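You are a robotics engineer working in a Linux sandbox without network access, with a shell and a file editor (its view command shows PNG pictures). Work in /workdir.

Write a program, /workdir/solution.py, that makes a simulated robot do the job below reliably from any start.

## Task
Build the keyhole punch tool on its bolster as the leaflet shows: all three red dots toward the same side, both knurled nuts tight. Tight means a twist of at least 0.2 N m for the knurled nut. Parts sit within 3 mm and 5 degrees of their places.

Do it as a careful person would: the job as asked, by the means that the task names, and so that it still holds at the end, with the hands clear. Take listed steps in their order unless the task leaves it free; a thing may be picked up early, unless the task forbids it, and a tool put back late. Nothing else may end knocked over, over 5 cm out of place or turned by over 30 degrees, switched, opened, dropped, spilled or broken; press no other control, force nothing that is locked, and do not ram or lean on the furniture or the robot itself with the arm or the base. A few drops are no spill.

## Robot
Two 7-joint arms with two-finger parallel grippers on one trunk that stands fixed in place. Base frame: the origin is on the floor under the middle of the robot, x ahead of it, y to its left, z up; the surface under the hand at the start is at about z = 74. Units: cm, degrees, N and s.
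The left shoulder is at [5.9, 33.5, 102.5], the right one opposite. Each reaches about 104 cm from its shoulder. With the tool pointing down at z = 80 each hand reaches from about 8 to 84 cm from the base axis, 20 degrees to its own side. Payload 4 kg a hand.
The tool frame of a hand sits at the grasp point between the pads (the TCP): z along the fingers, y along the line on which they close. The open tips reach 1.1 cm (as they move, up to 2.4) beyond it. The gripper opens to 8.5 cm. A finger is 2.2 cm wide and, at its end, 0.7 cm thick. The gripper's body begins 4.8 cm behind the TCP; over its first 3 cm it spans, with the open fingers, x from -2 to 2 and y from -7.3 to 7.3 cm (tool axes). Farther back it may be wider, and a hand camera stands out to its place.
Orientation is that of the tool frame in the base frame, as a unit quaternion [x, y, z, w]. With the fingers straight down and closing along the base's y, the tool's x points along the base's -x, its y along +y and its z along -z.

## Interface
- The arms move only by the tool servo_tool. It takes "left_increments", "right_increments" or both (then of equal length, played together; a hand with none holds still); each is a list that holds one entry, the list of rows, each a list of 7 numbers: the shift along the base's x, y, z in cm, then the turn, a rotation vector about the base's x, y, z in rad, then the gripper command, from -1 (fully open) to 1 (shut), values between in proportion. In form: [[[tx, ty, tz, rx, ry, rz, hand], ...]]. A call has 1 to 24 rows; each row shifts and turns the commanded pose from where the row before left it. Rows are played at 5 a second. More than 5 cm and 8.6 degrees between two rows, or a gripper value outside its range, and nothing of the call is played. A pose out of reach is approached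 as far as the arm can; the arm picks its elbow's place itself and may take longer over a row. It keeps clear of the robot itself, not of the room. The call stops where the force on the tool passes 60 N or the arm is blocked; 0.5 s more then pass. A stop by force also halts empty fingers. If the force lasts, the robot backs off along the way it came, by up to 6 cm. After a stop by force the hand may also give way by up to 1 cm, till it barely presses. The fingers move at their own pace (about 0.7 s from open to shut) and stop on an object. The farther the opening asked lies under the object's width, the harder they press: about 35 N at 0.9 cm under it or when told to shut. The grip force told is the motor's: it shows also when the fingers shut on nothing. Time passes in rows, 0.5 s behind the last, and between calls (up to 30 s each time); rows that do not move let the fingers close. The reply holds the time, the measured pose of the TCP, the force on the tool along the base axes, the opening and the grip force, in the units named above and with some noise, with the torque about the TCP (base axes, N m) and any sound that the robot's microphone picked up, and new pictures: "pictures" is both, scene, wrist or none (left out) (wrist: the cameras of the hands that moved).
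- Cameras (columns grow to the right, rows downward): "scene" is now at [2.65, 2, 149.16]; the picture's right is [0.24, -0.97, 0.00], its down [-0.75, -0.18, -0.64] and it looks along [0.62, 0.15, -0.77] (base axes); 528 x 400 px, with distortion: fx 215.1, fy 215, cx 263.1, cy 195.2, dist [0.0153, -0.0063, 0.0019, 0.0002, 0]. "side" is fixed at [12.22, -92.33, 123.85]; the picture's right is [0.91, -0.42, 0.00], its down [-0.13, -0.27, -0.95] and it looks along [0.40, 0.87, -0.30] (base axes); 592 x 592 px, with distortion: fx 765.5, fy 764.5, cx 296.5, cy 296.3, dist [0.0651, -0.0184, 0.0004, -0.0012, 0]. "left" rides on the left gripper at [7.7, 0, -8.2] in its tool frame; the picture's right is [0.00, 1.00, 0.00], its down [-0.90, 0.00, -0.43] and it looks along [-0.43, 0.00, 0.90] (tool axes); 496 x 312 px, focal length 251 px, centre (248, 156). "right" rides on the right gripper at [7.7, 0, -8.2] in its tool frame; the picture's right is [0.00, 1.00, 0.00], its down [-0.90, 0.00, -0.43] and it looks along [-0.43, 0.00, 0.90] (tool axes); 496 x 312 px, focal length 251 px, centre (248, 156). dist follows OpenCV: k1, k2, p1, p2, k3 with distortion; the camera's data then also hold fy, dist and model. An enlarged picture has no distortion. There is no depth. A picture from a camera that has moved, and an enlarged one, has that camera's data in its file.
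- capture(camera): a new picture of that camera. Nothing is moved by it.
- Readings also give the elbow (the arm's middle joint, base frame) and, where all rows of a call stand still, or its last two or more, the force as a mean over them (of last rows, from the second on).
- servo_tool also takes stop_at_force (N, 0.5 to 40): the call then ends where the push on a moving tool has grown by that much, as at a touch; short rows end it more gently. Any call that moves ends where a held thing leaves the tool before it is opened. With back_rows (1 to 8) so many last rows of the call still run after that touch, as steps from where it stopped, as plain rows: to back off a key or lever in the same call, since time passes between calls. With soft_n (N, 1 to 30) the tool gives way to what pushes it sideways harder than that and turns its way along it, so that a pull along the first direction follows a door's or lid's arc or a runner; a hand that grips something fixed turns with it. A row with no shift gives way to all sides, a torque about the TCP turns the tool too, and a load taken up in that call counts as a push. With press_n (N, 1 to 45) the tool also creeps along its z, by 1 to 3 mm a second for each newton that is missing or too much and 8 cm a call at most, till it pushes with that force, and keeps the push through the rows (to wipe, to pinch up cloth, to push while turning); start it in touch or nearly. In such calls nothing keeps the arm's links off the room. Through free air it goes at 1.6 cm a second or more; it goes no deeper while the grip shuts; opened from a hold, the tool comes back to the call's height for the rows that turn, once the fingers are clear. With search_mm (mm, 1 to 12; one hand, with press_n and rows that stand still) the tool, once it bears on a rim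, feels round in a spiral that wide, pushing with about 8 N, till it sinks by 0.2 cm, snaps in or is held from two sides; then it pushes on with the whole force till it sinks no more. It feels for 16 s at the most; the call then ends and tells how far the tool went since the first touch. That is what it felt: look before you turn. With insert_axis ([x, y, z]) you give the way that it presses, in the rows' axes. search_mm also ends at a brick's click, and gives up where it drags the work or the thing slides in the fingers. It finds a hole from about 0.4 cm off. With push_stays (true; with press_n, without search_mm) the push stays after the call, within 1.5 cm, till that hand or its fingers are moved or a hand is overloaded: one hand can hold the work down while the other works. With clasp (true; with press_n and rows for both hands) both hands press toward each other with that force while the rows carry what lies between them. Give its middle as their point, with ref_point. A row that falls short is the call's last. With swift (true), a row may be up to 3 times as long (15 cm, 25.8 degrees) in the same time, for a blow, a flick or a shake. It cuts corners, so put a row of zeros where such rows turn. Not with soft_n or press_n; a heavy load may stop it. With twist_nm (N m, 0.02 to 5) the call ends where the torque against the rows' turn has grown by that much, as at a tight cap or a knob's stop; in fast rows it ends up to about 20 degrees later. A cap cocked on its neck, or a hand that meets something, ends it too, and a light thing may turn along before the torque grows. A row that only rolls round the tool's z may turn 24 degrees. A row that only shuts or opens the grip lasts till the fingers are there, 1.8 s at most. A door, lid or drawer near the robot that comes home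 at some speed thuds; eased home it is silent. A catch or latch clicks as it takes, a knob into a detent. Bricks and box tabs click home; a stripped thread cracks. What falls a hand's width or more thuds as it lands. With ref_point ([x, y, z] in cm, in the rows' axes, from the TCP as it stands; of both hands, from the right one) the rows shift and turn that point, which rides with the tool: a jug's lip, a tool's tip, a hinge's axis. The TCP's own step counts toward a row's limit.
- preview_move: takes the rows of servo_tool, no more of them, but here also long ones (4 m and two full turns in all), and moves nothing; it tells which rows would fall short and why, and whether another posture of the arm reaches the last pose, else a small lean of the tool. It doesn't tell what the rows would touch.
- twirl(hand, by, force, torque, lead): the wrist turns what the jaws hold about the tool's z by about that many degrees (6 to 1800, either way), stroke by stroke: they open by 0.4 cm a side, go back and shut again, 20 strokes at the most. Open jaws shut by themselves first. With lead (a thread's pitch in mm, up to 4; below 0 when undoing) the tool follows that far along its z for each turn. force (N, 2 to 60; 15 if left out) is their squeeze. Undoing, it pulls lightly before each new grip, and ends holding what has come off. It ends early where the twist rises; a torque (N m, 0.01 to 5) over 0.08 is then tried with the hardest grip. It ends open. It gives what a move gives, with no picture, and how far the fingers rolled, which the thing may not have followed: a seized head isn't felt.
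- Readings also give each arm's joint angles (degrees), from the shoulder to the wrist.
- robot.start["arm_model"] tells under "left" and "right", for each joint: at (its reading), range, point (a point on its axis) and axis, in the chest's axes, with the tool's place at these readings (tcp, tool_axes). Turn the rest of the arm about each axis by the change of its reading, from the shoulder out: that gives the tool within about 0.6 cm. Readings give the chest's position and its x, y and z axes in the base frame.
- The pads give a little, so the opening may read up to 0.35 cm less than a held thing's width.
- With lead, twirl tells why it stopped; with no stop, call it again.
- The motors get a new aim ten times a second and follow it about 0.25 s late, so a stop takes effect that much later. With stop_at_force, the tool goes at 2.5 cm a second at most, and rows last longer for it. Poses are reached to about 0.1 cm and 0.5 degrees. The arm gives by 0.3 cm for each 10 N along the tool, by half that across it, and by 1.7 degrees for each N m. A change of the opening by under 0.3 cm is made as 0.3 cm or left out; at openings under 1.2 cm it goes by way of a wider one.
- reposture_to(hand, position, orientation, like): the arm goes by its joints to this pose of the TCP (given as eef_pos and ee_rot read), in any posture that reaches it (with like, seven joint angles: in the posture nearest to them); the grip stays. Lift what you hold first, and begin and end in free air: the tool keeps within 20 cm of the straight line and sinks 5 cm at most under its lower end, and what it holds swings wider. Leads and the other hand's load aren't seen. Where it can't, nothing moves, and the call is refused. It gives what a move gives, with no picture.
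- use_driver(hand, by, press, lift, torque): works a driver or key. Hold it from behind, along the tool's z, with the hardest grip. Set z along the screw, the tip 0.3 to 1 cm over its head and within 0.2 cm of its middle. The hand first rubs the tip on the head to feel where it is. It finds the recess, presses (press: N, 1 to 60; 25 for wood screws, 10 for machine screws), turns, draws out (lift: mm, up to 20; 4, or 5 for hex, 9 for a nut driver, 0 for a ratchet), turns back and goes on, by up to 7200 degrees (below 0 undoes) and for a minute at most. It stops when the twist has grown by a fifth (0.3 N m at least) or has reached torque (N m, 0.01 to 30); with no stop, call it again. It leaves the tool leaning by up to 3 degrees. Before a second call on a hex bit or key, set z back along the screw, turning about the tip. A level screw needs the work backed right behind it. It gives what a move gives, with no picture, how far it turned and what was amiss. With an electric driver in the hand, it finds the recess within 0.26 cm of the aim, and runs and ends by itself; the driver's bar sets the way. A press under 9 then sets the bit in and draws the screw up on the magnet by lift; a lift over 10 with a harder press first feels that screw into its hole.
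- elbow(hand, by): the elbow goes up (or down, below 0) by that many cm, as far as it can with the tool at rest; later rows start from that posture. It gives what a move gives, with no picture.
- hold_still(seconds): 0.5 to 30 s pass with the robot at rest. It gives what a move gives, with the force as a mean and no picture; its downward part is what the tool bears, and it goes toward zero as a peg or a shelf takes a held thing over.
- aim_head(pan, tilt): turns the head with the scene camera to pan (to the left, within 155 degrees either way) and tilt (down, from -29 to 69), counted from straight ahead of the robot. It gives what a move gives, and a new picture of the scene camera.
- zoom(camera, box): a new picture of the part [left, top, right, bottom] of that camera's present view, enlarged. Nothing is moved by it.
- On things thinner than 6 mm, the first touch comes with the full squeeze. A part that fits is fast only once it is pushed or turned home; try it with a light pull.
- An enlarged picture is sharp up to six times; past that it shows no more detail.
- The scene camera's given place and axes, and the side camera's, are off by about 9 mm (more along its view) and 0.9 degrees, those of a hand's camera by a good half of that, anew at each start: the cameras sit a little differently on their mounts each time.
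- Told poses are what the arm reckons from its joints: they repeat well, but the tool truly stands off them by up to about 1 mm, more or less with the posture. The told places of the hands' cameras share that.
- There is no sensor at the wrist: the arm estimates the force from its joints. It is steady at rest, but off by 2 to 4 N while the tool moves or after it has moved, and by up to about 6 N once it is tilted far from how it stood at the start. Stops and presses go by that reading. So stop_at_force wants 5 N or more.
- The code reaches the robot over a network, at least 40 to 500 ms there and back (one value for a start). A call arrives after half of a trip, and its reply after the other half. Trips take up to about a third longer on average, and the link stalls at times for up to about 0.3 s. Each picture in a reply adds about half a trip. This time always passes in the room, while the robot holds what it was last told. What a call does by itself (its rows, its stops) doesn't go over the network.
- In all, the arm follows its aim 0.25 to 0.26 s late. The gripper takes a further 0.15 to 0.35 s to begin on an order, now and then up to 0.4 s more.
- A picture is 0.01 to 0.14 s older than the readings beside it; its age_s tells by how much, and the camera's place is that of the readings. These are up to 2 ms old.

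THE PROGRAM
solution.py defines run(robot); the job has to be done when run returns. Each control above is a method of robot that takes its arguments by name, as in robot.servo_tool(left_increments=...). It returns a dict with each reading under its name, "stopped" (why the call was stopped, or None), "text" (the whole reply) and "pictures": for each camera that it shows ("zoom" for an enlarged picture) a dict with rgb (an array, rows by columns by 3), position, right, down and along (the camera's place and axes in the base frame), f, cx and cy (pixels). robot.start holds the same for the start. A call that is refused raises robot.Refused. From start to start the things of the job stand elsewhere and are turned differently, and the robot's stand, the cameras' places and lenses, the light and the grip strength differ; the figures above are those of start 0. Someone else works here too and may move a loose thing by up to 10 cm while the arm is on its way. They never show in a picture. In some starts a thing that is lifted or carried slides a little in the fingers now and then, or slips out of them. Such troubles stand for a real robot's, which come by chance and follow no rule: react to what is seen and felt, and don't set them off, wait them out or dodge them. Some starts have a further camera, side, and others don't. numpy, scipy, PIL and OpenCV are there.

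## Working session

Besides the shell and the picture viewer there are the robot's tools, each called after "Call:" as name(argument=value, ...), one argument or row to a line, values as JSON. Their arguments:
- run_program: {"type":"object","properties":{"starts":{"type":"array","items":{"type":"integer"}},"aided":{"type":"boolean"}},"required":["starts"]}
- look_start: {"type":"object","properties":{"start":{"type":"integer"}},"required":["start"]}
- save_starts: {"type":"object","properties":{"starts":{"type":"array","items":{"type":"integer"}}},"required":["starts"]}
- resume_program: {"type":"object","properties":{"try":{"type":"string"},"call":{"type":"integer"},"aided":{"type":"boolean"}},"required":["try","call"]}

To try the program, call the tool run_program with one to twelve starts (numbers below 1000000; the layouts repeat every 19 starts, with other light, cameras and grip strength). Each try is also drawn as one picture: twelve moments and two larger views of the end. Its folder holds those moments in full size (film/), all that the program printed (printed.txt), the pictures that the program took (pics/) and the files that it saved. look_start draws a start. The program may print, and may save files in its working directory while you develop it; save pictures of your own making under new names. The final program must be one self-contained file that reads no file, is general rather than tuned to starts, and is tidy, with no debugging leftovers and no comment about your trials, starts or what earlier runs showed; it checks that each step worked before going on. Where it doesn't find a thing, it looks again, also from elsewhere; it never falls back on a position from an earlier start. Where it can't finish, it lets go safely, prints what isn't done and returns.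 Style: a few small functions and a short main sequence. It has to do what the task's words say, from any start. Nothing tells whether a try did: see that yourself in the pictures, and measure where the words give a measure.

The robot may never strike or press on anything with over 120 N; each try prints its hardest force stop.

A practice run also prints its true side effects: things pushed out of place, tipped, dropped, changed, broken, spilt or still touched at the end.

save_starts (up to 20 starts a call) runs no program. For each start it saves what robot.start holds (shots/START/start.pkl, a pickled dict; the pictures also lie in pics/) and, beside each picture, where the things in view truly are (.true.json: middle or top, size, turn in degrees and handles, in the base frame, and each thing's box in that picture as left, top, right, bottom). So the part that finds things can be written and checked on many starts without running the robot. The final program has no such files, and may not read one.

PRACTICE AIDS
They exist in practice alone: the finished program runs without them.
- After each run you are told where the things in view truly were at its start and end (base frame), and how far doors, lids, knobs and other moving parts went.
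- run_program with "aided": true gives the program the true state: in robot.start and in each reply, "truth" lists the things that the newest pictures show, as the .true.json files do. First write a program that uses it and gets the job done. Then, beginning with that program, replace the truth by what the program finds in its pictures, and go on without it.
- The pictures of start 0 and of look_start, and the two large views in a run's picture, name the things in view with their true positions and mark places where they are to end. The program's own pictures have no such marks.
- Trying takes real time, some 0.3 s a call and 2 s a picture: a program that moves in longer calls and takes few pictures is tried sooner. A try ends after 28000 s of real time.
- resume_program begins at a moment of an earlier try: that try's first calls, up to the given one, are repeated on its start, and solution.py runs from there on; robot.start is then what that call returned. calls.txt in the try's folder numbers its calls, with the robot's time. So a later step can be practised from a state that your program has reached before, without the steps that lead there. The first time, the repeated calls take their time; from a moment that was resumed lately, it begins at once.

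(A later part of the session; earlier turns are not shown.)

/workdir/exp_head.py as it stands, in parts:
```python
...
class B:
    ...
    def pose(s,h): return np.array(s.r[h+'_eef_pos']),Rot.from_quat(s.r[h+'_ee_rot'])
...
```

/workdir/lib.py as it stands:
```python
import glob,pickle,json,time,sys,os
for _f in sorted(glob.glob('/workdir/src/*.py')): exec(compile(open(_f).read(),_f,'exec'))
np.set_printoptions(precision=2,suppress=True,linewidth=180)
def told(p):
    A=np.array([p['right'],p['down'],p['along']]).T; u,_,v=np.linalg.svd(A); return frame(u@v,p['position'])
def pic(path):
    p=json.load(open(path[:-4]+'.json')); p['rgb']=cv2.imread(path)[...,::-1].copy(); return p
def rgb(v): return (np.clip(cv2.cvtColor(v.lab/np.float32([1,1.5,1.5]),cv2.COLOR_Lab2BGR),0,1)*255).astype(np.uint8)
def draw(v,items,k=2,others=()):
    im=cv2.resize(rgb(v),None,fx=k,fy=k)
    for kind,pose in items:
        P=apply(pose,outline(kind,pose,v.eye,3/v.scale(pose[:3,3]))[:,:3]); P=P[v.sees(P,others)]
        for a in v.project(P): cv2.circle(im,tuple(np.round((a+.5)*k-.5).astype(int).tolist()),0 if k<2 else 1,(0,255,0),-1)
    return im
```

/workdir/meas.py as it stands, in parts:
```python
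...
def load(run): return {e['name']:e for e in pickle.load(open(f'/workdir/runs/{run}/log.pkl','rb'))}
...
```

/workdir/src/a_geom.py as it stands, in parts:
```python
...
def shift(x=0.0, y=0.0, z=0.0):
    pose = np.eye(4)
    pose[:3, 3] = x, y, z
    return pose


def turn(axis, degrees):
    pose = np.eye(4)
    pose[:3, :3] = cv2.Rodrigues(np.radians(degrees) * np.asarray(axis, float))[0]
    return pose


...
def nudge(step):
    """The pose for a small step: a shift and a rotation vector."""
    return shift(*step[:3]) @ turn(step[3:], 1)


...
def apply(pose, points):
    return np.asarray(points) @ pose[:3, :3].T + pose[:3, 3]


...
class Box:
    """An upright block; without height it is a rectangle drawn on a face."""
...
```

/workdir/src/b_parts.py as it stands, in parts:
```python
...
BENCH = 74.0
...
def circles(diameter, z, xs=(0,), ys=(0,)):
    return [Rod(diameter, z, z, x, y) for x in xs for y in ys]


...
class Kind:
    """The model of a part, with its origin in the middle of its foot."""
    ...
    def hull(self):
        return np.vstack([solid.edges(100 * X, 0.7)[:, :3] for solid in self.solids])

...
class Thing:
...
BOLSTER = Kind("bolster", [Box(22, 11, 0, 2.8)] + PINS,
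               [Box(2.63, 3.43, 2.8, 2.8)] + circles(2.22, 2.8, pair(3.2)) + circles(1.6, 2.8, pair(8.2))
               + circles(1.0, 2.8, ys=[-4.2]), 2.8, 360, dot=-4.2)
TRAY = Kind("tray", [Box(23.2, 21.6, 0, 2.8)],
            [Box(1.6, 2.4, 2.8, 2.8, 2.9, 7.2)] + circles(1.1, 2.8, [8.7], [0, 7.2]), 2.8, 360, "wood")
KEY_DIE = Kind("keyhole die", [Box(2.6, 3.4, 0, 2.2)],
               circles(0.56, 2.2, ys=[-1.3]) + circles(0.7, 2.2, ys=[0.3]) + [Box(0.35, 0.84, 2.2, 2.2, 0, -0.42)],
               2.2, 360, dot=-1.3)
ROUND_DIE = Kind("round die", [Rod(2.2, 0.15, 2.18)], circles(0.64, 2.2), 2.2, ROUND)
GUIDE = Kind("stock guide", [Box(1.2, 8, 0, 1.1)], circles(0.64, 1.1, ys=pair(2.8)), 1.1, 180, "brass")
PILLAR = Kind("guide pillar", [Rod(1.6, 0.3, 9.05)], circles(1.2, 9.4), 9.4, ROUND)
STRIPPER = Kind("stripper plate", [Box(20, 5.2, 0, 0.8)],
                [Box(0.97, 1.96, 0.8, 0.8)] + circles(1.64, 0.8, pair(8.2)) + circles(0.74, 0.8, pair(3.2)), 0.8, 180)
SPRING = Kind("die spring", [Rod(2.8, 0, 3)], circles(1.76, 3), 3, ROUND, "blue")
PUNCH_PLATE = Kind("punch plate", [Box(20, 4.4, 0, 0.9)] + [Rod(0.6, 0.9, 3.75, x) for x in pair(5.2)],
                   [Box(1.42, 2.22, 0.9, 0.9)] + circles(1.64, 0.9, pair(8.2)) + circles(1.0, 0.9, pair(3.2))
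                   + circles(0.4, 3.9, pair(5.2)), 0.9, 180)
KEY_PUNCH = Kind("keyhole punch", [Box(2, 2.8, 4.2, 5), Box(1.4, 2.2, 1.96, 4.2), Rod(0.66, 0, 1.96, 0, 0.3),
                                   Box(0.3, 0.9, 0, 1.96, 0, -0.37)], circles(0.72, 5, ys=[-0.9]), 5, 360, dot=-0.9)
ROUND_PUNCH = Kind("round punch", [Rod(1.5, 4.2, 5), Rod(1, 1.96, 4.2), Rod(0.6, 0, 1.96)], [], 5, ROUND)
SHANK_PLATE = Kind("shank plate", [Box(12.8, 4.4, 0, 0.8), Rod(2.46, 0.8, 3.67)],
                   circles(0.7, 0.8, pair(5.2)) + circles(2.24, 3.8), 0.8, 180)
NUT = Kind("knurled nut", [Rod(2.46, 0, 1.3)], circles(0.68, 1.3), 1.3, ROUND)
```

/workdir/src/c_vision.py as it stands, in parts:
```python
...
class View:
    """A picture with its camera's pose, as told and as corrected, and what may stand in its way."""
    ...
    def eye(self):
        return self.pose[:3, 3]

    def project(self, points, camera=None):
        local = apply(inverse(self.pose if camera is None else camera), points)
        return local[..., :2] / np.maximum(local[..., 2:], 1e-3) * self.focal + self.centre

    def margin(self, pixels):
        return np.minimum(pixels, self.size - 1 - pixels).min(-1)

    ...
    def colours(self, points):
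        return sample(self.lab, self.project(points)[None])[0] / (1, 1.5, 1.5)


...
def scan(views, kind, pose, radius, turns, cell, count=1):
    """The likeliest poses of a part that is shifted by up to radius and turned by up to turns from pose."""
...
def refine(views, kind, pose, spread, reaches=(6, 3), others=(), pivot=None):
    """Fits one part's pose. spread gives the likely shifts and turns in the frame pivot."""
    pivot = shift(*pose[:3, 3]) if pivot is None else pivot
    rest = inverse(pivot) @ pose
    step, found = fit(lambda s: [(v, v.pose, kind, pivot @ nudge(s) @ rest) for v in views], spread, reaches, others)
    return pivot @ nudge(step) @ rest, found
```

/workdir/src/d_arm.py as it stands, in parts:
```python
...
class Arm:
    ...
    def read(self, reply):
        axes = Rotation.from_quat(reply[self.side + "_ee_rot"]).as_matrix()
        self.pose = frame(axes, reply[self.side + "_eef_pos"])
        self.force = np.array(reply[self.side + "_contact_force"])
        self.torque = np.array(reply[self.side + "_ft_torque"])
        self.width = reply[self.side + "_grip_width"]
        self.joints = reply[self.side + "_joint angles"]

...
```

Call:
run_program(
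  starts=[1,2,4,6,7,9,10,11,12,19,32,36],
  aided=true,
)

```text
start 1: the program ran to its end; ended at 20 s after 9 calls; force stops 0; side effects: none; picture: runs/007_start1/film.png
truly, at the start (base frame, cm): keyhole die middle [59.3, -25.2, 77.9], turned -90.0 degrees; keyhole punch middle [48.0, -28.7, 76.5], turned 175.0 degrees; stripper plate middle [41.4, 14.5, 74.4], turned -25.0 degrees; punch plate middle [60.5, 29.5, 75.9], turned -78.0 degrees; shank plate middle [71.4, 25.0, 75.9], turned 69.0 degrees; guide pillar middle [73.7, -13.6, 79.0], turned -90.0 degrees; round die middle [59.3, -13.6, 77.9], turned -90.0 degrees; stock guide middle [48.8, -3.2, 74.5], turned -82.0 degrees; die spring middle [66.5, -13.6, 78.3], turned -90.0 degrees; round punch middle [86.5, -30.7, 76.5], turned 90.0 degrees; guide pillar middle [73.7, -19.4, 79.0], turned -90.0 degrees; round die middle [59.3, -19.4, 77.9], turned -90.0 degrees; stock guide middle [77.6, 5.5, 74.5], turned 92.0 degrees; die spring middle [66.5, -19.4, 78.3], turned -90.0 degrees; round punch middle [52.6, -12.7, 76.5], turned 153.0 degrees; knurled nut middle [59.3, -31.0, 77.4], turned -90.0 degrees
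truly, at the end (base frame, cm): keyhole die middle [59.3, -25.2, 77.9], turned -90.0 degrees; keyhole punch middle [48.0, -28.7, 76.5], turned 175.0 degrees; stripper plate middle [41.4, 14.5, 74.4], turned -25.0 degrees; punch plate middle [60.5, 29.5, 75.9], turned -78.0 degrees; shank plate middle [71.4, 25.0, 75.9], turned 69.0 degrees; guide pillar middle [73.7, -13.6, 79.0], turned -90.0 degrees; round die middle [59.3, -13.6, 77.9], turned -90.0 degrees; stock guide middle [48.8, -3.2, 74.5], turned -82.0 degrees; die spring middle [66.5, -13.6, 78.3], turned -90.0 degrees; round punch middle [86.5, -30.7, 76.5], turned 90.0 degrees; guide pillar middle [73.7, -19.4, 79.0], turned -90.0 degrees; round die middle [59.3, -19.4, 77.9], turned -90.0 degrees; stock guide middle [77.6, 5.5, 74.5], turned 92.0 degrees; die spring middle [66.5, -19.4, 78.3], turned -90.0 degrees; round punch middle [52.6, -12.7, 76.5], turned 153.0 degrees; knurled nut middle [59.3, -31.0, 77.4], turned -90.0 degrees

start 2: the program ran to its end; ended at 19 s after 9 calls; force stops 0; side effects: none; picture: runs/007_start2/film.png
truly, at the start (base frame, cm): keyhole die middle [55.1, -35.9, 77.9], turned -88.0 degrees; keyhole punch middle [41.8, -30.5, 76.5], turned 13.0 degrees; stripper plate middle [42.5, 12.8, 74.4], turned -101.0 degrees; punch plate middle [55.8, 24.0, 75.9], turned -81.0 degrees; shank plate middle [67.8, 15.7, 75.9], turned 178.0 degrees; guide pillar middle [69.1, -23.8, 79.0], turned -88.0 degrees; round die middle [54.7, -24.3, 77.9], turned -88.0 degrees; stock guide middle [44.9, -4.8, 74.5], turned -78.0 degrees; die spring middle [61.9, -24.1, 78.3], turned -88.0 degrees; round punch middle [73.8, -15.4, 76.5], turned 100.0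 degrees; guide pillar middle [69.3, -29.6, 79.0], turned -88.0 degrees; round die middle [54.9, -30.1, 77.9], turned -88.0 degrees; stock guide middle [66.4, 8.2, 74.5], turned -91.0 degrees; die spring middle [62.1, -29.9, 78.3], turned -88.0 degrees; round punch middle [43.9, -15.6, 76.5], turned 8.0 degrees; knurled nut middle [55.3, -41.7, 77.4], turned -88.0 degrees
truly, at the end (base frame, cm): keyhole die middle [55.1, -35.9, 77.9], turned -88.0 degrees; keyhole punch middle [41.8, -30.5, 76.5], turned 13.0 degrees; stripper plate middle [42.5, 12.8, 74.4], turned -101.0 degrees; punch plate middle [55.8, 24.0, 75.9], turned -81.0 degrees; shank plate middle [67.8, 15.7, 75.9], turned 178.0 degrees; guide pillar middle [69.1, -23.8, 79.0], turned -88.0 degrees; round die middle [54.7, -24.3, 77.9], turned -88.0 degrees; stock guide middle [44.9, -4.8, 74.5], turned -78.0 degrees; die spring middle [61.9, -24.1, 78.3], turned -88.0 degrees; round punch middle [73.8, -15.4, 76.5], turned 100.0 degrees; guide pillar middle [69.3, -29.6, 79.0], turned -88.0 degrees; round die middle [54.9, -30.1, 77.9], turned -88.0 degrees; stock guide middle [66.4, 8.2, 74.5], turned -91.0 degrees; die spring middle [62.1, -29.9, 78.3], turned -88.0 degrees; round punch middle [43.9, -15.6, 76.5], turned 8.0 degrees; knurled nut middle [55.3, -41.7, 77.4], turned -88.0 degrees

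start 4: the program ran to its end; ended at 17 s after 9 calls; force stops 0; side effects: none; picture: runs/007_start4/film.png
truly, at the start (base frame, cm): keyhole die middle [54.9, -20.6, 77.9], turned -97.0 degrees; keyhole punch middle [83.8, -14.2, 76.5], turned -116.0 degrees; stripper plate middle [47.0, 33.0, 74.4], turned 121.0 degrees; punch plate middle [61.8, 32.6, 75.9], turned 105.0 degrees; shank plate middle [75.9, 44.7, 75.9], turned -97.0 degrees; guide pillar middle [70.5, -10.8, 79.0], turned -97.0 degrees; round die middle [56.2, -9.1, 77.9], turned -97.0 degrees; stock guide middle [73.6, 28.5, 74.5], turned 144.0 degrees; die spring middle [63.4, -9.9, 78.3], turned -97.0 degrees; round punch middle [42.8, -2.5, 76.5], turned -18.0 degrees; guide pillar middle [69.9, -16.5, 79.0], turned -97.0 degrees; round die middle [55.6, -14.9, 77.9], turned -97.0 degrees; stock guide middle [70.5, 9.2, 74.5], turned -45.0 degrees; die spring middle [62.7, -15.7, 78.3], turned -97.0 degrees; round punch middle [38.7, -12.7, 76.5], turned 119.0 degrees; knurled nut middle [54.2, -26.4, 77.4], turned -97.0 degrees
truly, at the end (base frame, cm): keyhole die middle [54.9, -20.6, 77.9], turned -97.0 degrees; keyhole punch middle [83.8, -14.2, 76.5], turned -116.0 degrees; stripper plate middle [47.0, 33.0, 74.4], turned 121.0 degrees; punch plate middle [61.8, 32.6, 75.9], turned 105.0 degrees; shank plate middle [75.9, 44.7, 75.9], turned -97.0 degrees; guide pillar middle [70.5, -10.8, 79.0], turned -97.0 degrees; round die middle [56.2, -9.1, 77.9], turned -97.0 degrees; stock guide middle [73.6, 28.5, 74.5], turned 144.0 degrees; die spring middle [63.4, -9.9, 78.3], turned -97.0 degrees; round punch middle [42.8, -2.5, 76.5], turned -18.0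 degrees; guide pillar middle [69.9, -16.5, 79.0], turned -97.0 degrees; round die middle [55.6, -14.9, 77.9], turned -97.0 degrees; stock guide middle [70.5, 9.2, 74.5], turned -45.0 degrees; die spring middle [62.7, -15.7, 78.3], turned -97.0 degrees; round punch middle [38.7, -12.7, 76.5], turned 119.0 degrees; knurled nut middle [54.2, -26.4, 77.4], turned -97.0 degrees

start 6: the program ran to its end; ended at 18 s after 9 calls; force stops 0; side effects: none; picture: runs/007_start6/film.png
truly, at the start (base frame, cm): keyhole die middle [53.4, -24.7, 77.9], turned -92.0 degrees; keyhole punch middle [70.1, -1.2, 76.5], turned 71.0 degrees; stripper plate middle [52.4, 32.9, 74.4], turned 94.0 degrees; punch plate middle [66.3, 31.7, 75.9], turned -65.0 degrees; shank plate middle [43.1, 16.0, 75.9], turned 3.0 degrees; guide pillar middle [68.1, -13.6, 79.0], turned -92.0 degrees; round die middle [53.7, -13.1, 77.9], turned -92.0 degrees; stock guide middle [71.7, 13.0, 74.5], turned 2.0 degrees; die spring middle [60.9, -13.3, 78.3], turned -92.0 degrees; round punch middle [78.6, -23.8, 76.5], turned 76.0 degrees; guide pillar middle [67.9, -19.4, 79.0], turned -92.0 degrees; round die middle [53.5, -18.9, 77.9], turned -92.0 degrees; stock guide middle [39.4, 1.7, 74.5], turned -28.0 degrees; die spring middle [60.7, -19.1, 78.3], turned -92.0 degrees; round punch middle [79.2, -19.8, 76.5], turned 118.0 degrees; knurled nut middle [53.2, -30.5, 77.4], turned -92.0 degrees
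truly, at the end (base frame, cm): keyhole die middle [53.4, -24.7, 77.9], turned -92.0 degrees; keyhole punch middle [70.1, -1.2, 76.5], turned 71.0 degrees; stripper plate middle [52.4, 32.9, 74.4], turned 94.0 degrees; punch plate middle [66.3, 31.7, 75.9], turned -65.0 degrees; shank plate middle [43.1, 16.0, 75.9], turned 3.0 degrees; guide pillar middle [68.1, -13.6, 79.0], turned -92.0 degrees; round die middle [53.7, -13.1, 77.9], turned -92.0 degrees; stock guide middle [71.7, 13.0, 74.5], turned 2.0 degrees; die spring middle [60.9, -13.3, 78.3], turned -92.0 degrees; round punch middle [78.6, -23.8, 76.5], turned 76.0 degrees; guide pillar middle [67.9, -19.4, 79.0], turned -92.0 degrees; round die middle [53.5, -18.9, 77.9], turned -92.0 degrees; stock guide middle [39.4, 1.7, 74.5], turned -28.0 degrees; die spring middle [60.7, -19.1, 78.3], turned -92.0 degrees; round punch middle [79.2, -19.8, 76.5], turned 118.0 degrees; knurled nut middle [53.2, -30.5, 77.4], turned -92.0 degrees

start 7: the program ran to its end; ended at 18 s after 9 calls; force stops 0; side effects: none; picture: runs/007_start7/film.png
truly, at the start (base frame, cm): keyhole die middle [50.8, -21.8, 77.9], turned -90.0 degrees; keyhole punch middle [79.4, -1.7, 76.5], turned 80.0 degrees; stripper plate middle [51.7, 12.1, 74.4], turned 88.0 degrees; punch plate middle [45.5, 37.6, 75.9], turned 12.0 degrees; shank plate middle [63.8, 34.9, 75.9], turned -64.0 degrees; guide pillar middle [65.3, -10.4, 79.0], turned -90.0 degrees; round die middle [50.9, -10.2, 77.9], turned -90.0 degrees; stock guide middle [73.9, 3.7, 74.5], turned -175.0 degrees; die spring middle [58.1, -10.3, 78.3], turned -90.0 degrees; round punch middle [83.5, -32.4, 76.5], turned 137.0 degrees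; guide pillar middle [65.2, -16.2, 79.0], turned -90.0 degrees; round die middle [50.8, -16.0, 77.9], turned -90.0 degrees; stock guide middle [44.9, -1.8, 74.5], turned 74.0 degrees; die spring middle [58.0, -16.1, 78.3], turned -90.0 degrees; round punch middle [79.8, -5.5, 76.5], turned 180.0 degrees; knurled nut middle [50.7, -27.6, 77.4], turned -90.0 degrees
truly, at the end (base frame, cm): keyhole die middle [50.8, -21.8, 77.9], turned -90.0 degrees; keyhole punch middle [79.4, -1.7, 76.5], turned 80.0 degrees; stripper plate middle [51.7, 12.1, 74.4], turned 88.0 degrees; punch plate middle [45.5, 37.6, 75.9], turned 12.0 degrees; shank plate middle [63.8, 34.9, 75.9], turned -64.0 degrees; guide pillar middle [65.3, -10.4, 79.0], turned -90.0 degrees; round die middle [50.9, -10.2, 77.9], turned -90.0 degrees; stock guide middle [73.9, 3.7, 74.5], turned -175.0 degrees; die spring middle [58.1, -10.3, 78.3], turned -90.0 degrees; round punch middle [83.5, -32.4, 76.5], turned 137.0 degrees; guide pillar middle [65.2, -16.2, 79.0], turned -90.0 degrees; round die middle [50.8, -16.0, 77.9], turned -90.0 degrees; stock guide middle [44.9, -1.8, 74.5], turned 74.0 degrees; die spring middle [58.0, -16.1, 78.3], turned -90.0 degrees; round punch middle [79.8, -5.5, 76.5], turned 180.0 degrees; knurled nut middle [50.7, -27.6, 77.4], turned -90.0 degrees

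start 9: the program ran to its end; ended at 19 s after 9 calls; force stops 0; side effects: none; picture: runs/007_start9/film.png
truly, at the start (base frame, cm): keyhole die middle [58.9, -25.7, 77.9], turned -88.0 degrees; keyhole punch middle [42.0, -24.9, 76.5], turned 84.0 degrees; stripper plate middle [36.4, 24.4, 74.4], turned 48.0 degrees; punch plate middle [53.2, 32.9, 75.9], turned -63.0 degrees; shank plate middle [77.3, 38.6, 75.9], turned -149.0 degrees; guide pillar middle [73.0, -13.8, 79.0], turned -88.0 degrees; round die middle [58.6, -14.1, 77.9], turned -88.0 degrees; stock guide middle [66.9, 7.3, 74.5], turned 165.0 degrees; die spring middle [65.8, -13.9, 78.3], turned -88.0 degrees; round punch middle [69.6, -34.8, 76.5], turned 78.0 degrees; guide pillar middle [73.2, -19.6, 79.0], turned -88.0 degrees; round die middle [58.8, -19.9, 77.9], turned -88.0 degrees; stock guide middle [73.1, -1.9, 74.5], turned -18.0 degrees; die spring middle [66.0, -19.7, 78.3], turned -88.0 degrees; round punch middle [78.6, 0.3, 76.5], turned -29.0 degrees; knurled nut middle [59.1, -31.5, 77.4], turned -88.0 degrees
truly, at the end (base frame, cm): keyhole die middle [58.9, -25.7, 77.9], turned -88.0 degrees; keyhole punch middle [42.0, -24.9, 76.5], turned 84.0 degrees; stripper plate middle [36.4, 24.4, 74.4], turned 48.0 degrees; punch plate middle [53.2, 32.9, 75.9], turned -63.0 degrees; shank plate middle [77.3, 38.6, 75.9], turned -149.0 degrees; guide pillar middle [73.0, -13.8, 79.0], turned -88.0 degrees; round die middle [58.6, -14.1, 77.9], turned -88.0 degrees; stock guide middle [66.9, 7.3, 74.5], turned 165.0 degrees; die spring middle [65.8, -13.9, 78.3], turned -88.0 degrees; round punch middle [69.6, -34.8, 76.5], turned 78.0 degrees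; guide pillar middle [73.2, -19.6, 79.0], turned -88.0 degrees; round die middle [58.8, -19.9, 77.9], turned -88.0 degrees; stock guide middle [73.1, -1.9, 74.5], turned -18.0 degrees; die spring middle [66.0, -19.7, 78.3], turned -88.0 degrees; round punch middle [78.6, 0.3, 76.5], turned -29.0 degrees; knurled nut middle [59.1, -31.5, 77.4], turned -88.0 degrees

start 10: the program ran to its end; ended at 19 s after 9 calls; force stops 0; side effects: none; picture: runs/007_start10/film.png
truly, at the start (base frame, cm): keyhole die middle [56.5, -17.7, 77.9], turned -91.0 degrees; keyhole punch middle [52.0, -20.6, 76.5], turned 2.0 degrees; stripper plate middle [48.9, 34.6, 74.4], turned -135.0 degrees; punch plate middle [69.8, 34.8, 75.9], turned 42.0 degrees; shank plate middle [47.9, 16.0, 75.9], turned 151.0 degrees; guide pillar middle [71.0, -6.2, 79.0], turned -91.0 degrees; round die middle [56.6, -6.1, 77.9], turned -91.0 degrees; stock guide middle [44.4, 6.2, 74.5], turned 52.0 degrees; die spring middle [63.8, -6.1, 78.3], turned -91.0 degrees; round punch middle [79.7, 7.9, 76.5], turned -159.0 degrees; guide pillar middle [70.9, -12.0, 79.0], turned -91.0 degrees; round die middle [56.5, -11.9, 77.9], turned -91.0 degrees; stock guide middle [84.3, -23.8, 74.5], turned 66.0 degrees; die spring middle [63.7, -11.9, 78.3], turned -91.0 degrees; round punch middle [45.8, -10.5, 76.5], turned -126.0 degrees; knurled nut middle [56.4, -23.5, 77.4], turned -91.0 degrees
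truly, at the end (base frame, cm): keyhole die middle [56.5, -17.7, 77.9], turned -91.0 degrees; keyhole punch middle [52.0, -20.6, 76.5], turned 2.0 degrees; stripper plate middle [48.9, 34.6, 74.4], turned -135.0 degrees; punch plate middle [69.8, 34.8, 75.9], turned 42.0 degrees; shank plate middle [47.9, 16.0, 75.9], turned 151.0 degrees; guide pillar middle [71.0, -6.2, 79.0], turned -91.0 degrees; round die middle [56.6, -6.1, 77.9], turned -91.0 degrees; stock guide middle [44.4, 6.2, 74.5], turned 52.0 degrees; die spring middle [63.8, -6.1, 78.3], turned -91.0 degrees; round punch middle [79.7, 7.9, 76.5], turned -159.0 degrees; guide pillar middle [70.9, -12.0, 79.0], turned -91.0 degrees; round die middle [56.5, -11.9, 77.9], turned -91.0 degrees; stock guide middle [84.3, -23.8, 74.5], turned 66.0 degrees; die spring middle [63.7, -11.9, 78.3], turned -91.0 degrees; round punch middle [45.8, -10.5, 76.5], turned -126.0 degrees; knurled nut middle [56.4, -23.5, 77.4], turned -91.0 degrees

start 11: the program ran to its end; ended at 18 s after 9 calls; force stops 0; side effects: none; picture: runs/007_start11/film.png
truly, at the start (base frame, cm): keyhole die middle [56.2, -32.8, 77.9], turned -88.0 degrees; keyhole punch middle [81.4, 2.6, 76.5], turned 154.0 degrees; stripper plate middle [43.4, 14.9, 74.4], turned -142.0 degrees; punch plate middle [74.2, 27.7, 75.9], turned -116.0 degrees; shank plate middle [60.8, 21.3, 75.9], turned -67.0 degrees; guide pillar middle [70.2, -20.7, 79.0], turned -88.0 degrees; round die middle [55.8, -21.2, 77.9], turned -88.0 degrees; stock guide middle [80.7, -17.4, 74.5], turned 146.0 degrees; die spring middle [63.0, -20.9, 78.3], turned -88.0 degrees; round punch middle [46.3, -24.9, 76.5], turned 93.0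 degrees; guide pillar middle [70.4, -26.5, 79.0], turned -88.0 degrees; round die middle [56.0, -27.0, 77.9], turned -88.0 degrees; stock guide middle [73.6, -2.6, 74.5], turned -23.0 degrees; die spring middle [63.2, -26.7, 78.3], turned -88.0 degrees; round punch middle [82.2, -2.5, 76.5], turned 10.0 degrees; knurled nut middle [56.4, -38.6, 77.4], turned -88.0 degrees
truly, at the end (base frame, cm): keyhole die middle [56.2, -32.8, 77.9], turned -88.0 degrees; keyhole punch middle [81.4, 2.6, 76.5], turned 154.0 degrees; stripper plate middle [43.4, 14.9, 74.4], turned -142.0 degrees; punch plate middle [74.2, 27.7, 75.9], turned -116.0 degrees; shank plate middle [60.8, 21.3, 75.9], turned -67.0 degrees; guide pillar middle [70.2, -20.7, 79.0], turned -88.0 degrees; round die middle [55.8, -21.2, 77.9], turned -88.0 degrees; stock guide middle [80.7, -17.4, 74.5], turned 146.0 degrees; die spring middle [63.0, -20.9, 78.3], turned -88.0 degrees; round punch middle [46.3, -24.9, 76.5], turned 93.0 degrees; guide pillar middle [70.4, -26.5, 79.0], turned -88.0 degrees; round die middle [56.0, -27.0, 77.9], turned -88.0 degrees; stock guide middle [73.6, -2.6, 74.5], turned -23.0 degrees; die spring middle [63.2, -26.7, 78.3], turned -88.0 degrees; round punch middle [82.2, -2.5, 76.5], turned 10.0 degrees; knurled nut middle [56.4, -38.6, 77.4], turned -88.0 degrees

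start 12: the program ran to its end; ended at 18 s after 9 calls; force stops 0; side effects: none; picture: runs/007_start12/film.png
truly, at the start (base frame, cm): keyhole die middle [54.3, -25.2, 77.9], turned -90.0 degrees; keyhole punch middle [44.0, -24.4, 76.5], turned 30.0 degrees; stripper plate middle [38.4, 27.0, 74.4], turned -141.0 degrees; punch plate middle [57.4, 28.3, 75.9], turned -104.0 degrees; shank plate middle [70.2, 23.7, 75.9], turned -60.0 degrees; guide pillar middle [68.7, -13.6, 79.0], turned -90.0 degrees; round die middle [54.3, -13.6, 77.9], turned -90.0 degrees; stock guide middle [76.5, -9.9, 74.5], turned 155.0 degrees; die spring middle [61.5, -13.6, 78.3], turned -90.0 degrees; round punch middle [74.5, -16.8, 76.5], turned -48.0 degrees; guide pillar middle [68.7, -19.4, 79.0], turned -90.0 degrees; round die middle [54.3, -19.4, 77.9], turned -90.0 degrees; stock guide middle [76.1, 5.9, 74.5], turned 115.0 degrees; die spring middle [61.5, -19.4, 78.3], turned -90.0 degrees; round punch middle [41.6, -4.0, 76.5], turned -151.0 degrees; knurled nut middle [54.3, -31.0, 77.4], turned -90.0 degrees
truly, at the end (base frame, cm): keyhole die middle [54.3, -25.2, 77.9], turned -90.0 degrees; keyhole punch middle [44.0, -24.4, 76.5], turned 30.0 degrees; stripper plate middle [38.4, 27.0, 74.4], turned -141.0 degrees; punch plate middle [57.4, 28.3, 75.9], turned -104.0 degrees; shank plate middle [70.2, 23.7, 75.9], turned -60.0 degrees; guide pillar middle [68.7, -13.6, 79.0], turned -90.0 degrees; round die middle [54.3, -13.6, 77.9], turned -90.0 degrees; stock guide middle [76.5, -9.9, 74.5], turned 155.0 degrees; die spring middle [61.5, -13.6, 78.3], turned -90.0 degrees; round punch middle [74.5, -16.8, 76.5], turned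 -48.0 degrees; guide pillar middle [68.7, -19.4, 79.0], turned -90.0 degrees; round die middle [54.3, -19.4, 77.9], turned -90.0 degrees; stock guide middle [76.1, 5.9, 74.5], turned 115.0 degrees; die spring middle [61.5, -19.4, 78.3], turned -90.0 degrees; round punch middle [41.6, -4.0, 76.5], turned -151.0 degrees; knurled nut middle [54.3, -31.0, 77.4], turned -90.0 degrees

start 19: the program ran to its end; ended at 19 s after 9 calls; force stops 0; side effects: none; picture: runs/007_start19/film.png
truly, at the start (base frame, cm): keyhole die middle [58.3, -13.9, 77.9], turned -91.0 degrees; keyhole punch middle [61.1, 14.3, 76.5], turned -141.0 degrees; stripper plate middle [63.6, 43.4, 74.4], turned -82.0 degrees; punch plate middle [75.8, 41.9, 75.9], turned -86.0 degrees; shank plate middle [81.4, 22.4, 75.9], turned -113.0 degrees; guide pillar middle [72.9, -2.6, 79.0], turned -91.0 degrees; round die middle [58.5, -2.3, 77.9], turned -91.0 degrees; stock guide middle [51.4, 37.0, 74.5], turned 137.0 degrees; die spring middle [65.7, -2.4, 78.3], turned -91.0 degrees; round punch middle [79.7, -16.1, 76.5], turned -83.0 degrees; guide pillar middle [72.8, -8.4, 79.0], turned -91.0 degrees; round die middle [58.4, -8.1, 77.9], turned -91.0 degrees; stock guide middle [51.1, 14.4, 74.5], turned 11.0 degrees; die spring middle [65.6, -8.2, 78.3], turned -91.0 degrees; round punch middle [85.5, 11.2, 76.5], turned -31.0 degrees; knurled nut middle [58.2, -19.7, 77.4], turned -91.0 degrees
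truly, at the end (base frame, cm): keyhole die middle [58.3, -13.9, 77.9], turned -91.0 degrees; keyhole punch middle [61.1, 14.3, 76.5], turned -141.0 degrees; stripper plate middle [63.6, 43.4, 74.4], turned -82.0 degrees; punch plate middle [75.8, 41.9, 75.9], turned -86.0 degrees; shank plate middle [81.4, 22.4, 75.9], turned -113.0 degrees; guide pillar middle [72.9, -2.6, 79.0], turned -91.0 degrees; round die middle [58.5, -2.3, 77.9], turned -91.0 degrees; stock guide middle [51.4, 37.0, 74.5], turned 137.0 degrees; die spring middle [65.7, -2.4, 78.3], turned -91.0 degrees; round punch middle [79.7, -16.1, 76.5], turned -83.0 degrees; guide pillar middle [72.8, -8.4, 79.0], turned -91.0 degrees; round die middle [58.4, -8.1, 77.9], turned -91.0 degrees; stock guide middle [51.1, 14.4, 74.5], turned 11.0 degrees; die spring middle [65.6, -8.2, 78.3], turned -91.0 degrees; round punch middle [85.5, 11.2, 76.5], turned -31.0 degrees; knurled nut middle [58.2, -19.7, 77.4], turned -91.0 degrees

start 32: the program ran to its end; ended at 18 s after 9 calls; force stops 0; side effects: none; picture: runs/007_start32/film.png
truly, at the start (base frame, cm): keyhole die middle [59.3, -35.2, 77.9], turned -90.0 degrees; keyhole punch middle [63.1, -46.0, 76.5], turned -83.0 degrees; stripper plate middle [38.7, 11.3, 74.4], turned -125.0 degrees; punch plate middle [67.2, 32.1, 75.9], turned -102.0 degrees; shank plate middle [74.0, 5.2, 75.9], turned 94.0 degrees; guide pillar middle [73.7, -23.6, 79.0], turned -90.0 degrees; round die middle [59.3, -23.6, 77.9], turned -90.0 degrees; stock guide middle [53.3, -7.7, 74.5], turned 7.0 degrees; die spring middle [66.5, -23.6, 78.3], turned -90.0 degrees; round punch middle [88.6, -43.0, 76.5], turned 45.0 degrees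; guide pillar middle [73.7, -29.4, 79.0], turned -90.0 degrees; round die middle [59.3, -29.4, 77.9], turned -90.0 degrees; stock guide middle [78.0, -12.4, 74.5], turned -138.0 degrees; die spring middle [66.5, -29.4, 78.3], turned -90.0 degrees; round punch middle [51.3, -18.8, 76.5], turned 91.0 degrees; knurled nut middle [59.3, -41.0, 77.4], turned -90.0 degrees
truly, at the end (base frame, cm): keyhole die middle [59.3, -35.2, 77.9], turned -90.0 degrees; keyhole punch middle [63.1, -46.0, 76.5], turned -83.0 degrees; stripper plate middle [38.7, 11.3, 74.4], turned -125.0 degrees; punch plate middle [67.2, 32.1, 75.9], turned -102.0 degrees; shank plate middle [74.0, 5.2, 75.9], turned 94.0 degrees; guide pillar middle [73.7, -23.6, 79.0], turned -90.0 degrees; round die middle [59.3, -23.6, 77.9], turned -90.0 degrees; stock guide middle [53.3, -7.7, 74.5], turned 7.0 degrees; die spring middle [66.5, -23.6, 78.3], turned -90.0 degrees; round punch middle [88.6, -43.0, 76.5], turned 45.0 degrees; guide pillar middle [73.7, -29.4, 79.0], turned -90.0 degrees; round die middle [59.3, -29.4, 77.9], turned -90.0 degrees; stock guide middle [78.0, -12.4, 74.5], turned -138.0 degrees; die spring middle [66.5, -29.4, 78.3], turned -90.0 degrees; round punch middle [51.3, -18.8, 76.5], turned 91.0 degrees; knurled nut middle [59.3, -41.0, 77.4], turned -90.0 degrees

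start 36: the program ran to its end; ended at 18 s after 9 calls; force stops 0; side effects: none; picture: runs/007_start36/film.png
truly, at the start (base frame, cm): keyhole die middle [60.1, -25.3, 77.9], turned -86.0 degrees; keyhole punch middle [34.3, -26.7, 76.5], turned -15.0 degrees; stripper plate middle [47.0, 41.6, 74.4], turned -94.0 degrees; punch plate middle [59.4, 32.9, 75.9], turned -94.0 degrees; shank plate middle [70.8, 26.0, 75.9], turned -75.0 degrees; guide pillar middle [73.7, -12.8, 79.0], turned -86.0 degrees; round die middle [59.4, -13.7, 77.9], turned -86.0 degrees; stock guide middle [45.6, 18.6, 74.5], turned 166.0 degrees; die spring middle [66.5, -13.3, 78.3], turned -86.0 degrees; round punch middle [40.3, -20.9, 76.5], turned -170.0 degrees; guide pillar middle [74.1, -18.6, 79.0], turned -86.0 degrees; round die middle [59.7, -19.5, 77.9], turned -86.0 degrees; stock guide middle [73.6, 2.5, 74.5], turned 90.0 degrees; die spring middle [66.9, -19.1, 78.3], turned -86.0 degrees; round punch middle [58.2, -3.9, 76.9], turned -152.0 degrees; knurled nut middle [60.4, -31.1, 77.4], turned -86.0 degrees
truly, at the end (base frame, cm): keyhole die middle [60.1, -25.3, 77.9], turned -86.0 degrees; keyhole punch middle [34.3, -26.7, 76.5], turned -15.0 degrees; stripper plate middle [47.0, 41.6, 74.4], turned -94.0 degrees; punch plate middle [59.4, 32.9, 75.9], turned -94.0 degrees; shank plate middle [70.8, 26.0, 75.9], turned -75.0 degrees; guide pillar middle [73.7, -12.8, 79.0], turned -86.0 degrees; round die middle [59.4, -13.7, 77.9], turned -86.0 degrees; stock guide middle [45.6, 18.6, 74.5], turned 166.0 degrees; die spring middle [66.5, -13.3, 78.3], turned -86.0 degrees; round punch middle [40.3, -20.9, 76.5], turned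 -170.0 degrees; guide pillar middle [74.1, -18.6, 79.0], turned -86.0 degrees; round die middle [59.7, -19.5, 77.9], turned -86.0 degrees; stock guide middle [73.6, 2.5, 74.5], turned 90.0 degrees; die spring middle [66.9, -19.1, 78.3], turned -86.0 degrees; round punch middle [58.2, -3.9, 76.9], turned -152.0 degrees; knurled nut middle [60.4, -31.1, 77.4], turned -86.0 degrees
```

```bash
cd /workdir
python3 - <<'E'
s=open('/workdir/src/b_parts.py').read()
s=s.replace('[Box(1.6, 2.4, 2.8, 2.8, 2.9, 7.2)] + circles(1.1, 2.8, [8.7], [0, 7.2]), 2.8, 360, "wood")','''[Box(1.5, 2.3, 2.8, 2.8, 2.9, 7.2)] + circles(1.08, 2.8, [8.7], [0, 7.2]), 2.8, 360, "wood")
LEAFLET = Kind("leaflet", [Box(42.4, 30.3, 0, 0.3, 0, 15.15)], [], 0.3, 360)
LEAFLET_SLOPE = 60''')
open('/workdir/src/b_parts.py','w').write(s)
E
cat > s2.py <<'E'
from lib import *
K={k.name:k for k in(KEY_DIE,ROUND_DIE,GUIDE,PILLAR,STRIPPER,SPRING,PUNCH_PLATE,KEY_PUNCH,ROUND_PUNCH,SHANK_PLATE,NUT)}
def truth(s):
    T=json.load(open(f'shots/{s%19}/pics/000_scene.true.json'))['things']
    return [Thing(K[t['name']],shift(*t['centre'][:2],t['foot_top_z'][0])@turn(Z,t['yaw'])) for t in T]
def prep(d):
    s=int(d.split('start')[1]); S=pickle.load(open(d+'/survey.pkl','rb')); V=[View(p,told(p),np.eye(4)) for p in S['pics'][1:]]
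    TT=truth(s); big=[t for t in TT if t.kind in(STRIPPER,PUNCH_PLATE,SHANK_PLATE)]
    kd=[t for t in TT if t.kind is KEY_DIE][0]; big.append(Thing(TRAY,kd.pose@shift(-2.9,7.2,-2.8)))
    seen=[refine(V,t.kind,scan(V,t.kind,t.pose,5,4,.2)[0],[1,1,1.5,1,1,5],(8,5,3))[0] for t in big]
    from scipy.optimize import least_squares
    v=V[1]
    r=least_squares(lambda x:np.r_[np.concatenate([(v.project(apply(t.pose,t.kind.hull[::20]),v.told@nudge(x))-v.project(apply(p,t.kind.hull[::20]))).ravel() for t,p in zip(big,seen)]),x],np.zeros(6))
    for v in V: v.pose=v.told@nudge(r.x)
    b=Thing(BOLSTER,refine(V,BOLSTER,scan(V,BOLSTER,shift(58,0,BENCH)@turn(Z,-90),25,10,.25)[0],[1,1,.1,.1,.1,5])[0])
    return s,V,TT,big+[b],r.x
if __name__=='__main__':
  crops=[]
  for d in sorted(glob.glob('runs/00[67]*')):
    s,V,TT,big,err=prep(d)
    grey=np.median(np.vstack([v.colours(apply(big[-1].pose,[[x,y,2.8] for x in(-7,-3,3,7) for y in(-4.5,4.5)])) for v in V if v.margin(v.project(big[-1].place))>20]),0)
    out=f'{s} err{err} grey{grey}'
    for t in TT:
        if t.kind in(ROUND_PUNCH,KEY_PUNCH):
            top=apply(t.pose,5*Z); v=max(V,key=lambda v:v.margin(v.project(top))); u=v.project(apply(t.pose,3*Z))
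            crops.append(cv2.resize(cv2.getRectSubPix(rgb(v),(64,80),tuple(map(float,u))),None,fx=2,fy=2))
            if t.kind is ROUND_PUNCH: out+=f' {v.colours(top[None])[0].round()}/{np.median(v.colours(top+[[1.5,0,0],[0,1.5,0],[0,-1.5,0]]),0).round()}'
    print(out)
  cv2.imwrite('pics/m.png',np.vstack([np.hstack(crops[i:i+15]) for i in range(0,45,15)]))
E
python3 s2.py
```

```text
0 err[ 0.05  0.49 -1.01 -0.05 -0.45 -0.11] grey[21.81 -0.21 -2.58] [40. -2. -1.]/[31.  3. 12.] [36. -1. -0.]/[47. -0.  1.]
13 err[ 0.33  0.24  0.71 -0.86 -0.31 -0.58] grey[34.03 -0.77 -2.52] [41. -3. -1.]/[34.  2. 12.] [53. -1.  0.]/[48.  3. 14.]
17 err[ 0.72  0.51  0.32 -0.4  -0.52 -0.25] grey[34.34 -0.17 -2.74] [53. -1. -0.]/[48.  4. 14.] [50. -1. -0.]/[31. -0. -3.]
1 err[ 0.84  0.26 -2.25 -0.89 -0.38  0.33] grey[26.15  0.28 -1.67] [26. -2. -0.]/[28.  3. 11.] [42.  0.  1.]/[22.  5. 17.]
10 err[-0.44 -0.42 -0.48  0.28 -0.45 -0.85] grey[25.03 -0.76 -1.6 ] [32. -2.  1.]/[20.  2.  9.] [45. -1.  0.]/[46.  3. 15.]
11 err[ 1.19  0.04  1.38 -0.22  0.31  0.17] grey[44.04 -0.07 -2.79] [61.  0. -0.]/[45.  4. 13.] [59. -1.  1.]/[69. -0.  2.]
12 err[-0.13  0.36 -0.85  0.62 -0.3   0.61] grey[20.41  1.45 -1.47] [23.  1. -2.]/[19.  4.  9.] [37.  3. -0.]/[42.  4. 12.]
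19 err[-1.38 -0.47 -0.04  0.39  0.23 -0.41] grey[23.27  0.55  1.5 ] [33.  1.  3.]/[30.  5. 15.] [29.  0.  4.]/[39.  1.  6.]
2 err[ 0.09 -0.47  0.05 -0.24 -0.   -0.01] grey[37.26  0.01 -2.16] [50. -0.  1.]/[24.  3.  8.] [57.  0.  1.]/[62.  3. 17.]
32 err[ 0.26  0.34  0.5  -0.28 -0.69  0.42] grey[35.85 -1.09 -1.41] [43. -3. -1.]/[36.  2. 14.] [55. -2.  1.]/[49.  2. 17.]
36 err[ 0.82  0.45  0.64 -0.04  0.91 -0.22] grey[26.38 -1.11 -3.89] [45. -2. -3.]/[45.  1. 11.] [41. -2. -2.]/[24. -1. -4.]
4 err[ 0.08  0.11 -0.62  0.98 -0.67  0.01] grey[34.25 -1.24 -4.03] [53. -2. -2.]/[50.  1. 10.] [51. -2. -2.]/[45.  1. 10.]
6 err[ 0.34  0.02 -1.15  0.8   0.62 -0.43] grey[34.88  1.23 -4.05] [44. -0. -4.]/[37.  5. 11.] [43. -0. -4.]/[38.  4. 12.]
7 err[-0.   -0.04  0.99 -0.9   0.16 -0.59] grey[27.25 -0.26 -2.93] [42. -3. -3.]/[39.  2. 12.] [46. -2. -2.]/[24.  0.  4.]
9 err[ 0.44  2.11  0.33  0.35  0.   -0.32] grey[33.83  0.15 -3.64] [49. -1. -2.]/[29.  4. 11.] [46. -0.  0.]/[66. -0.  2.]
```

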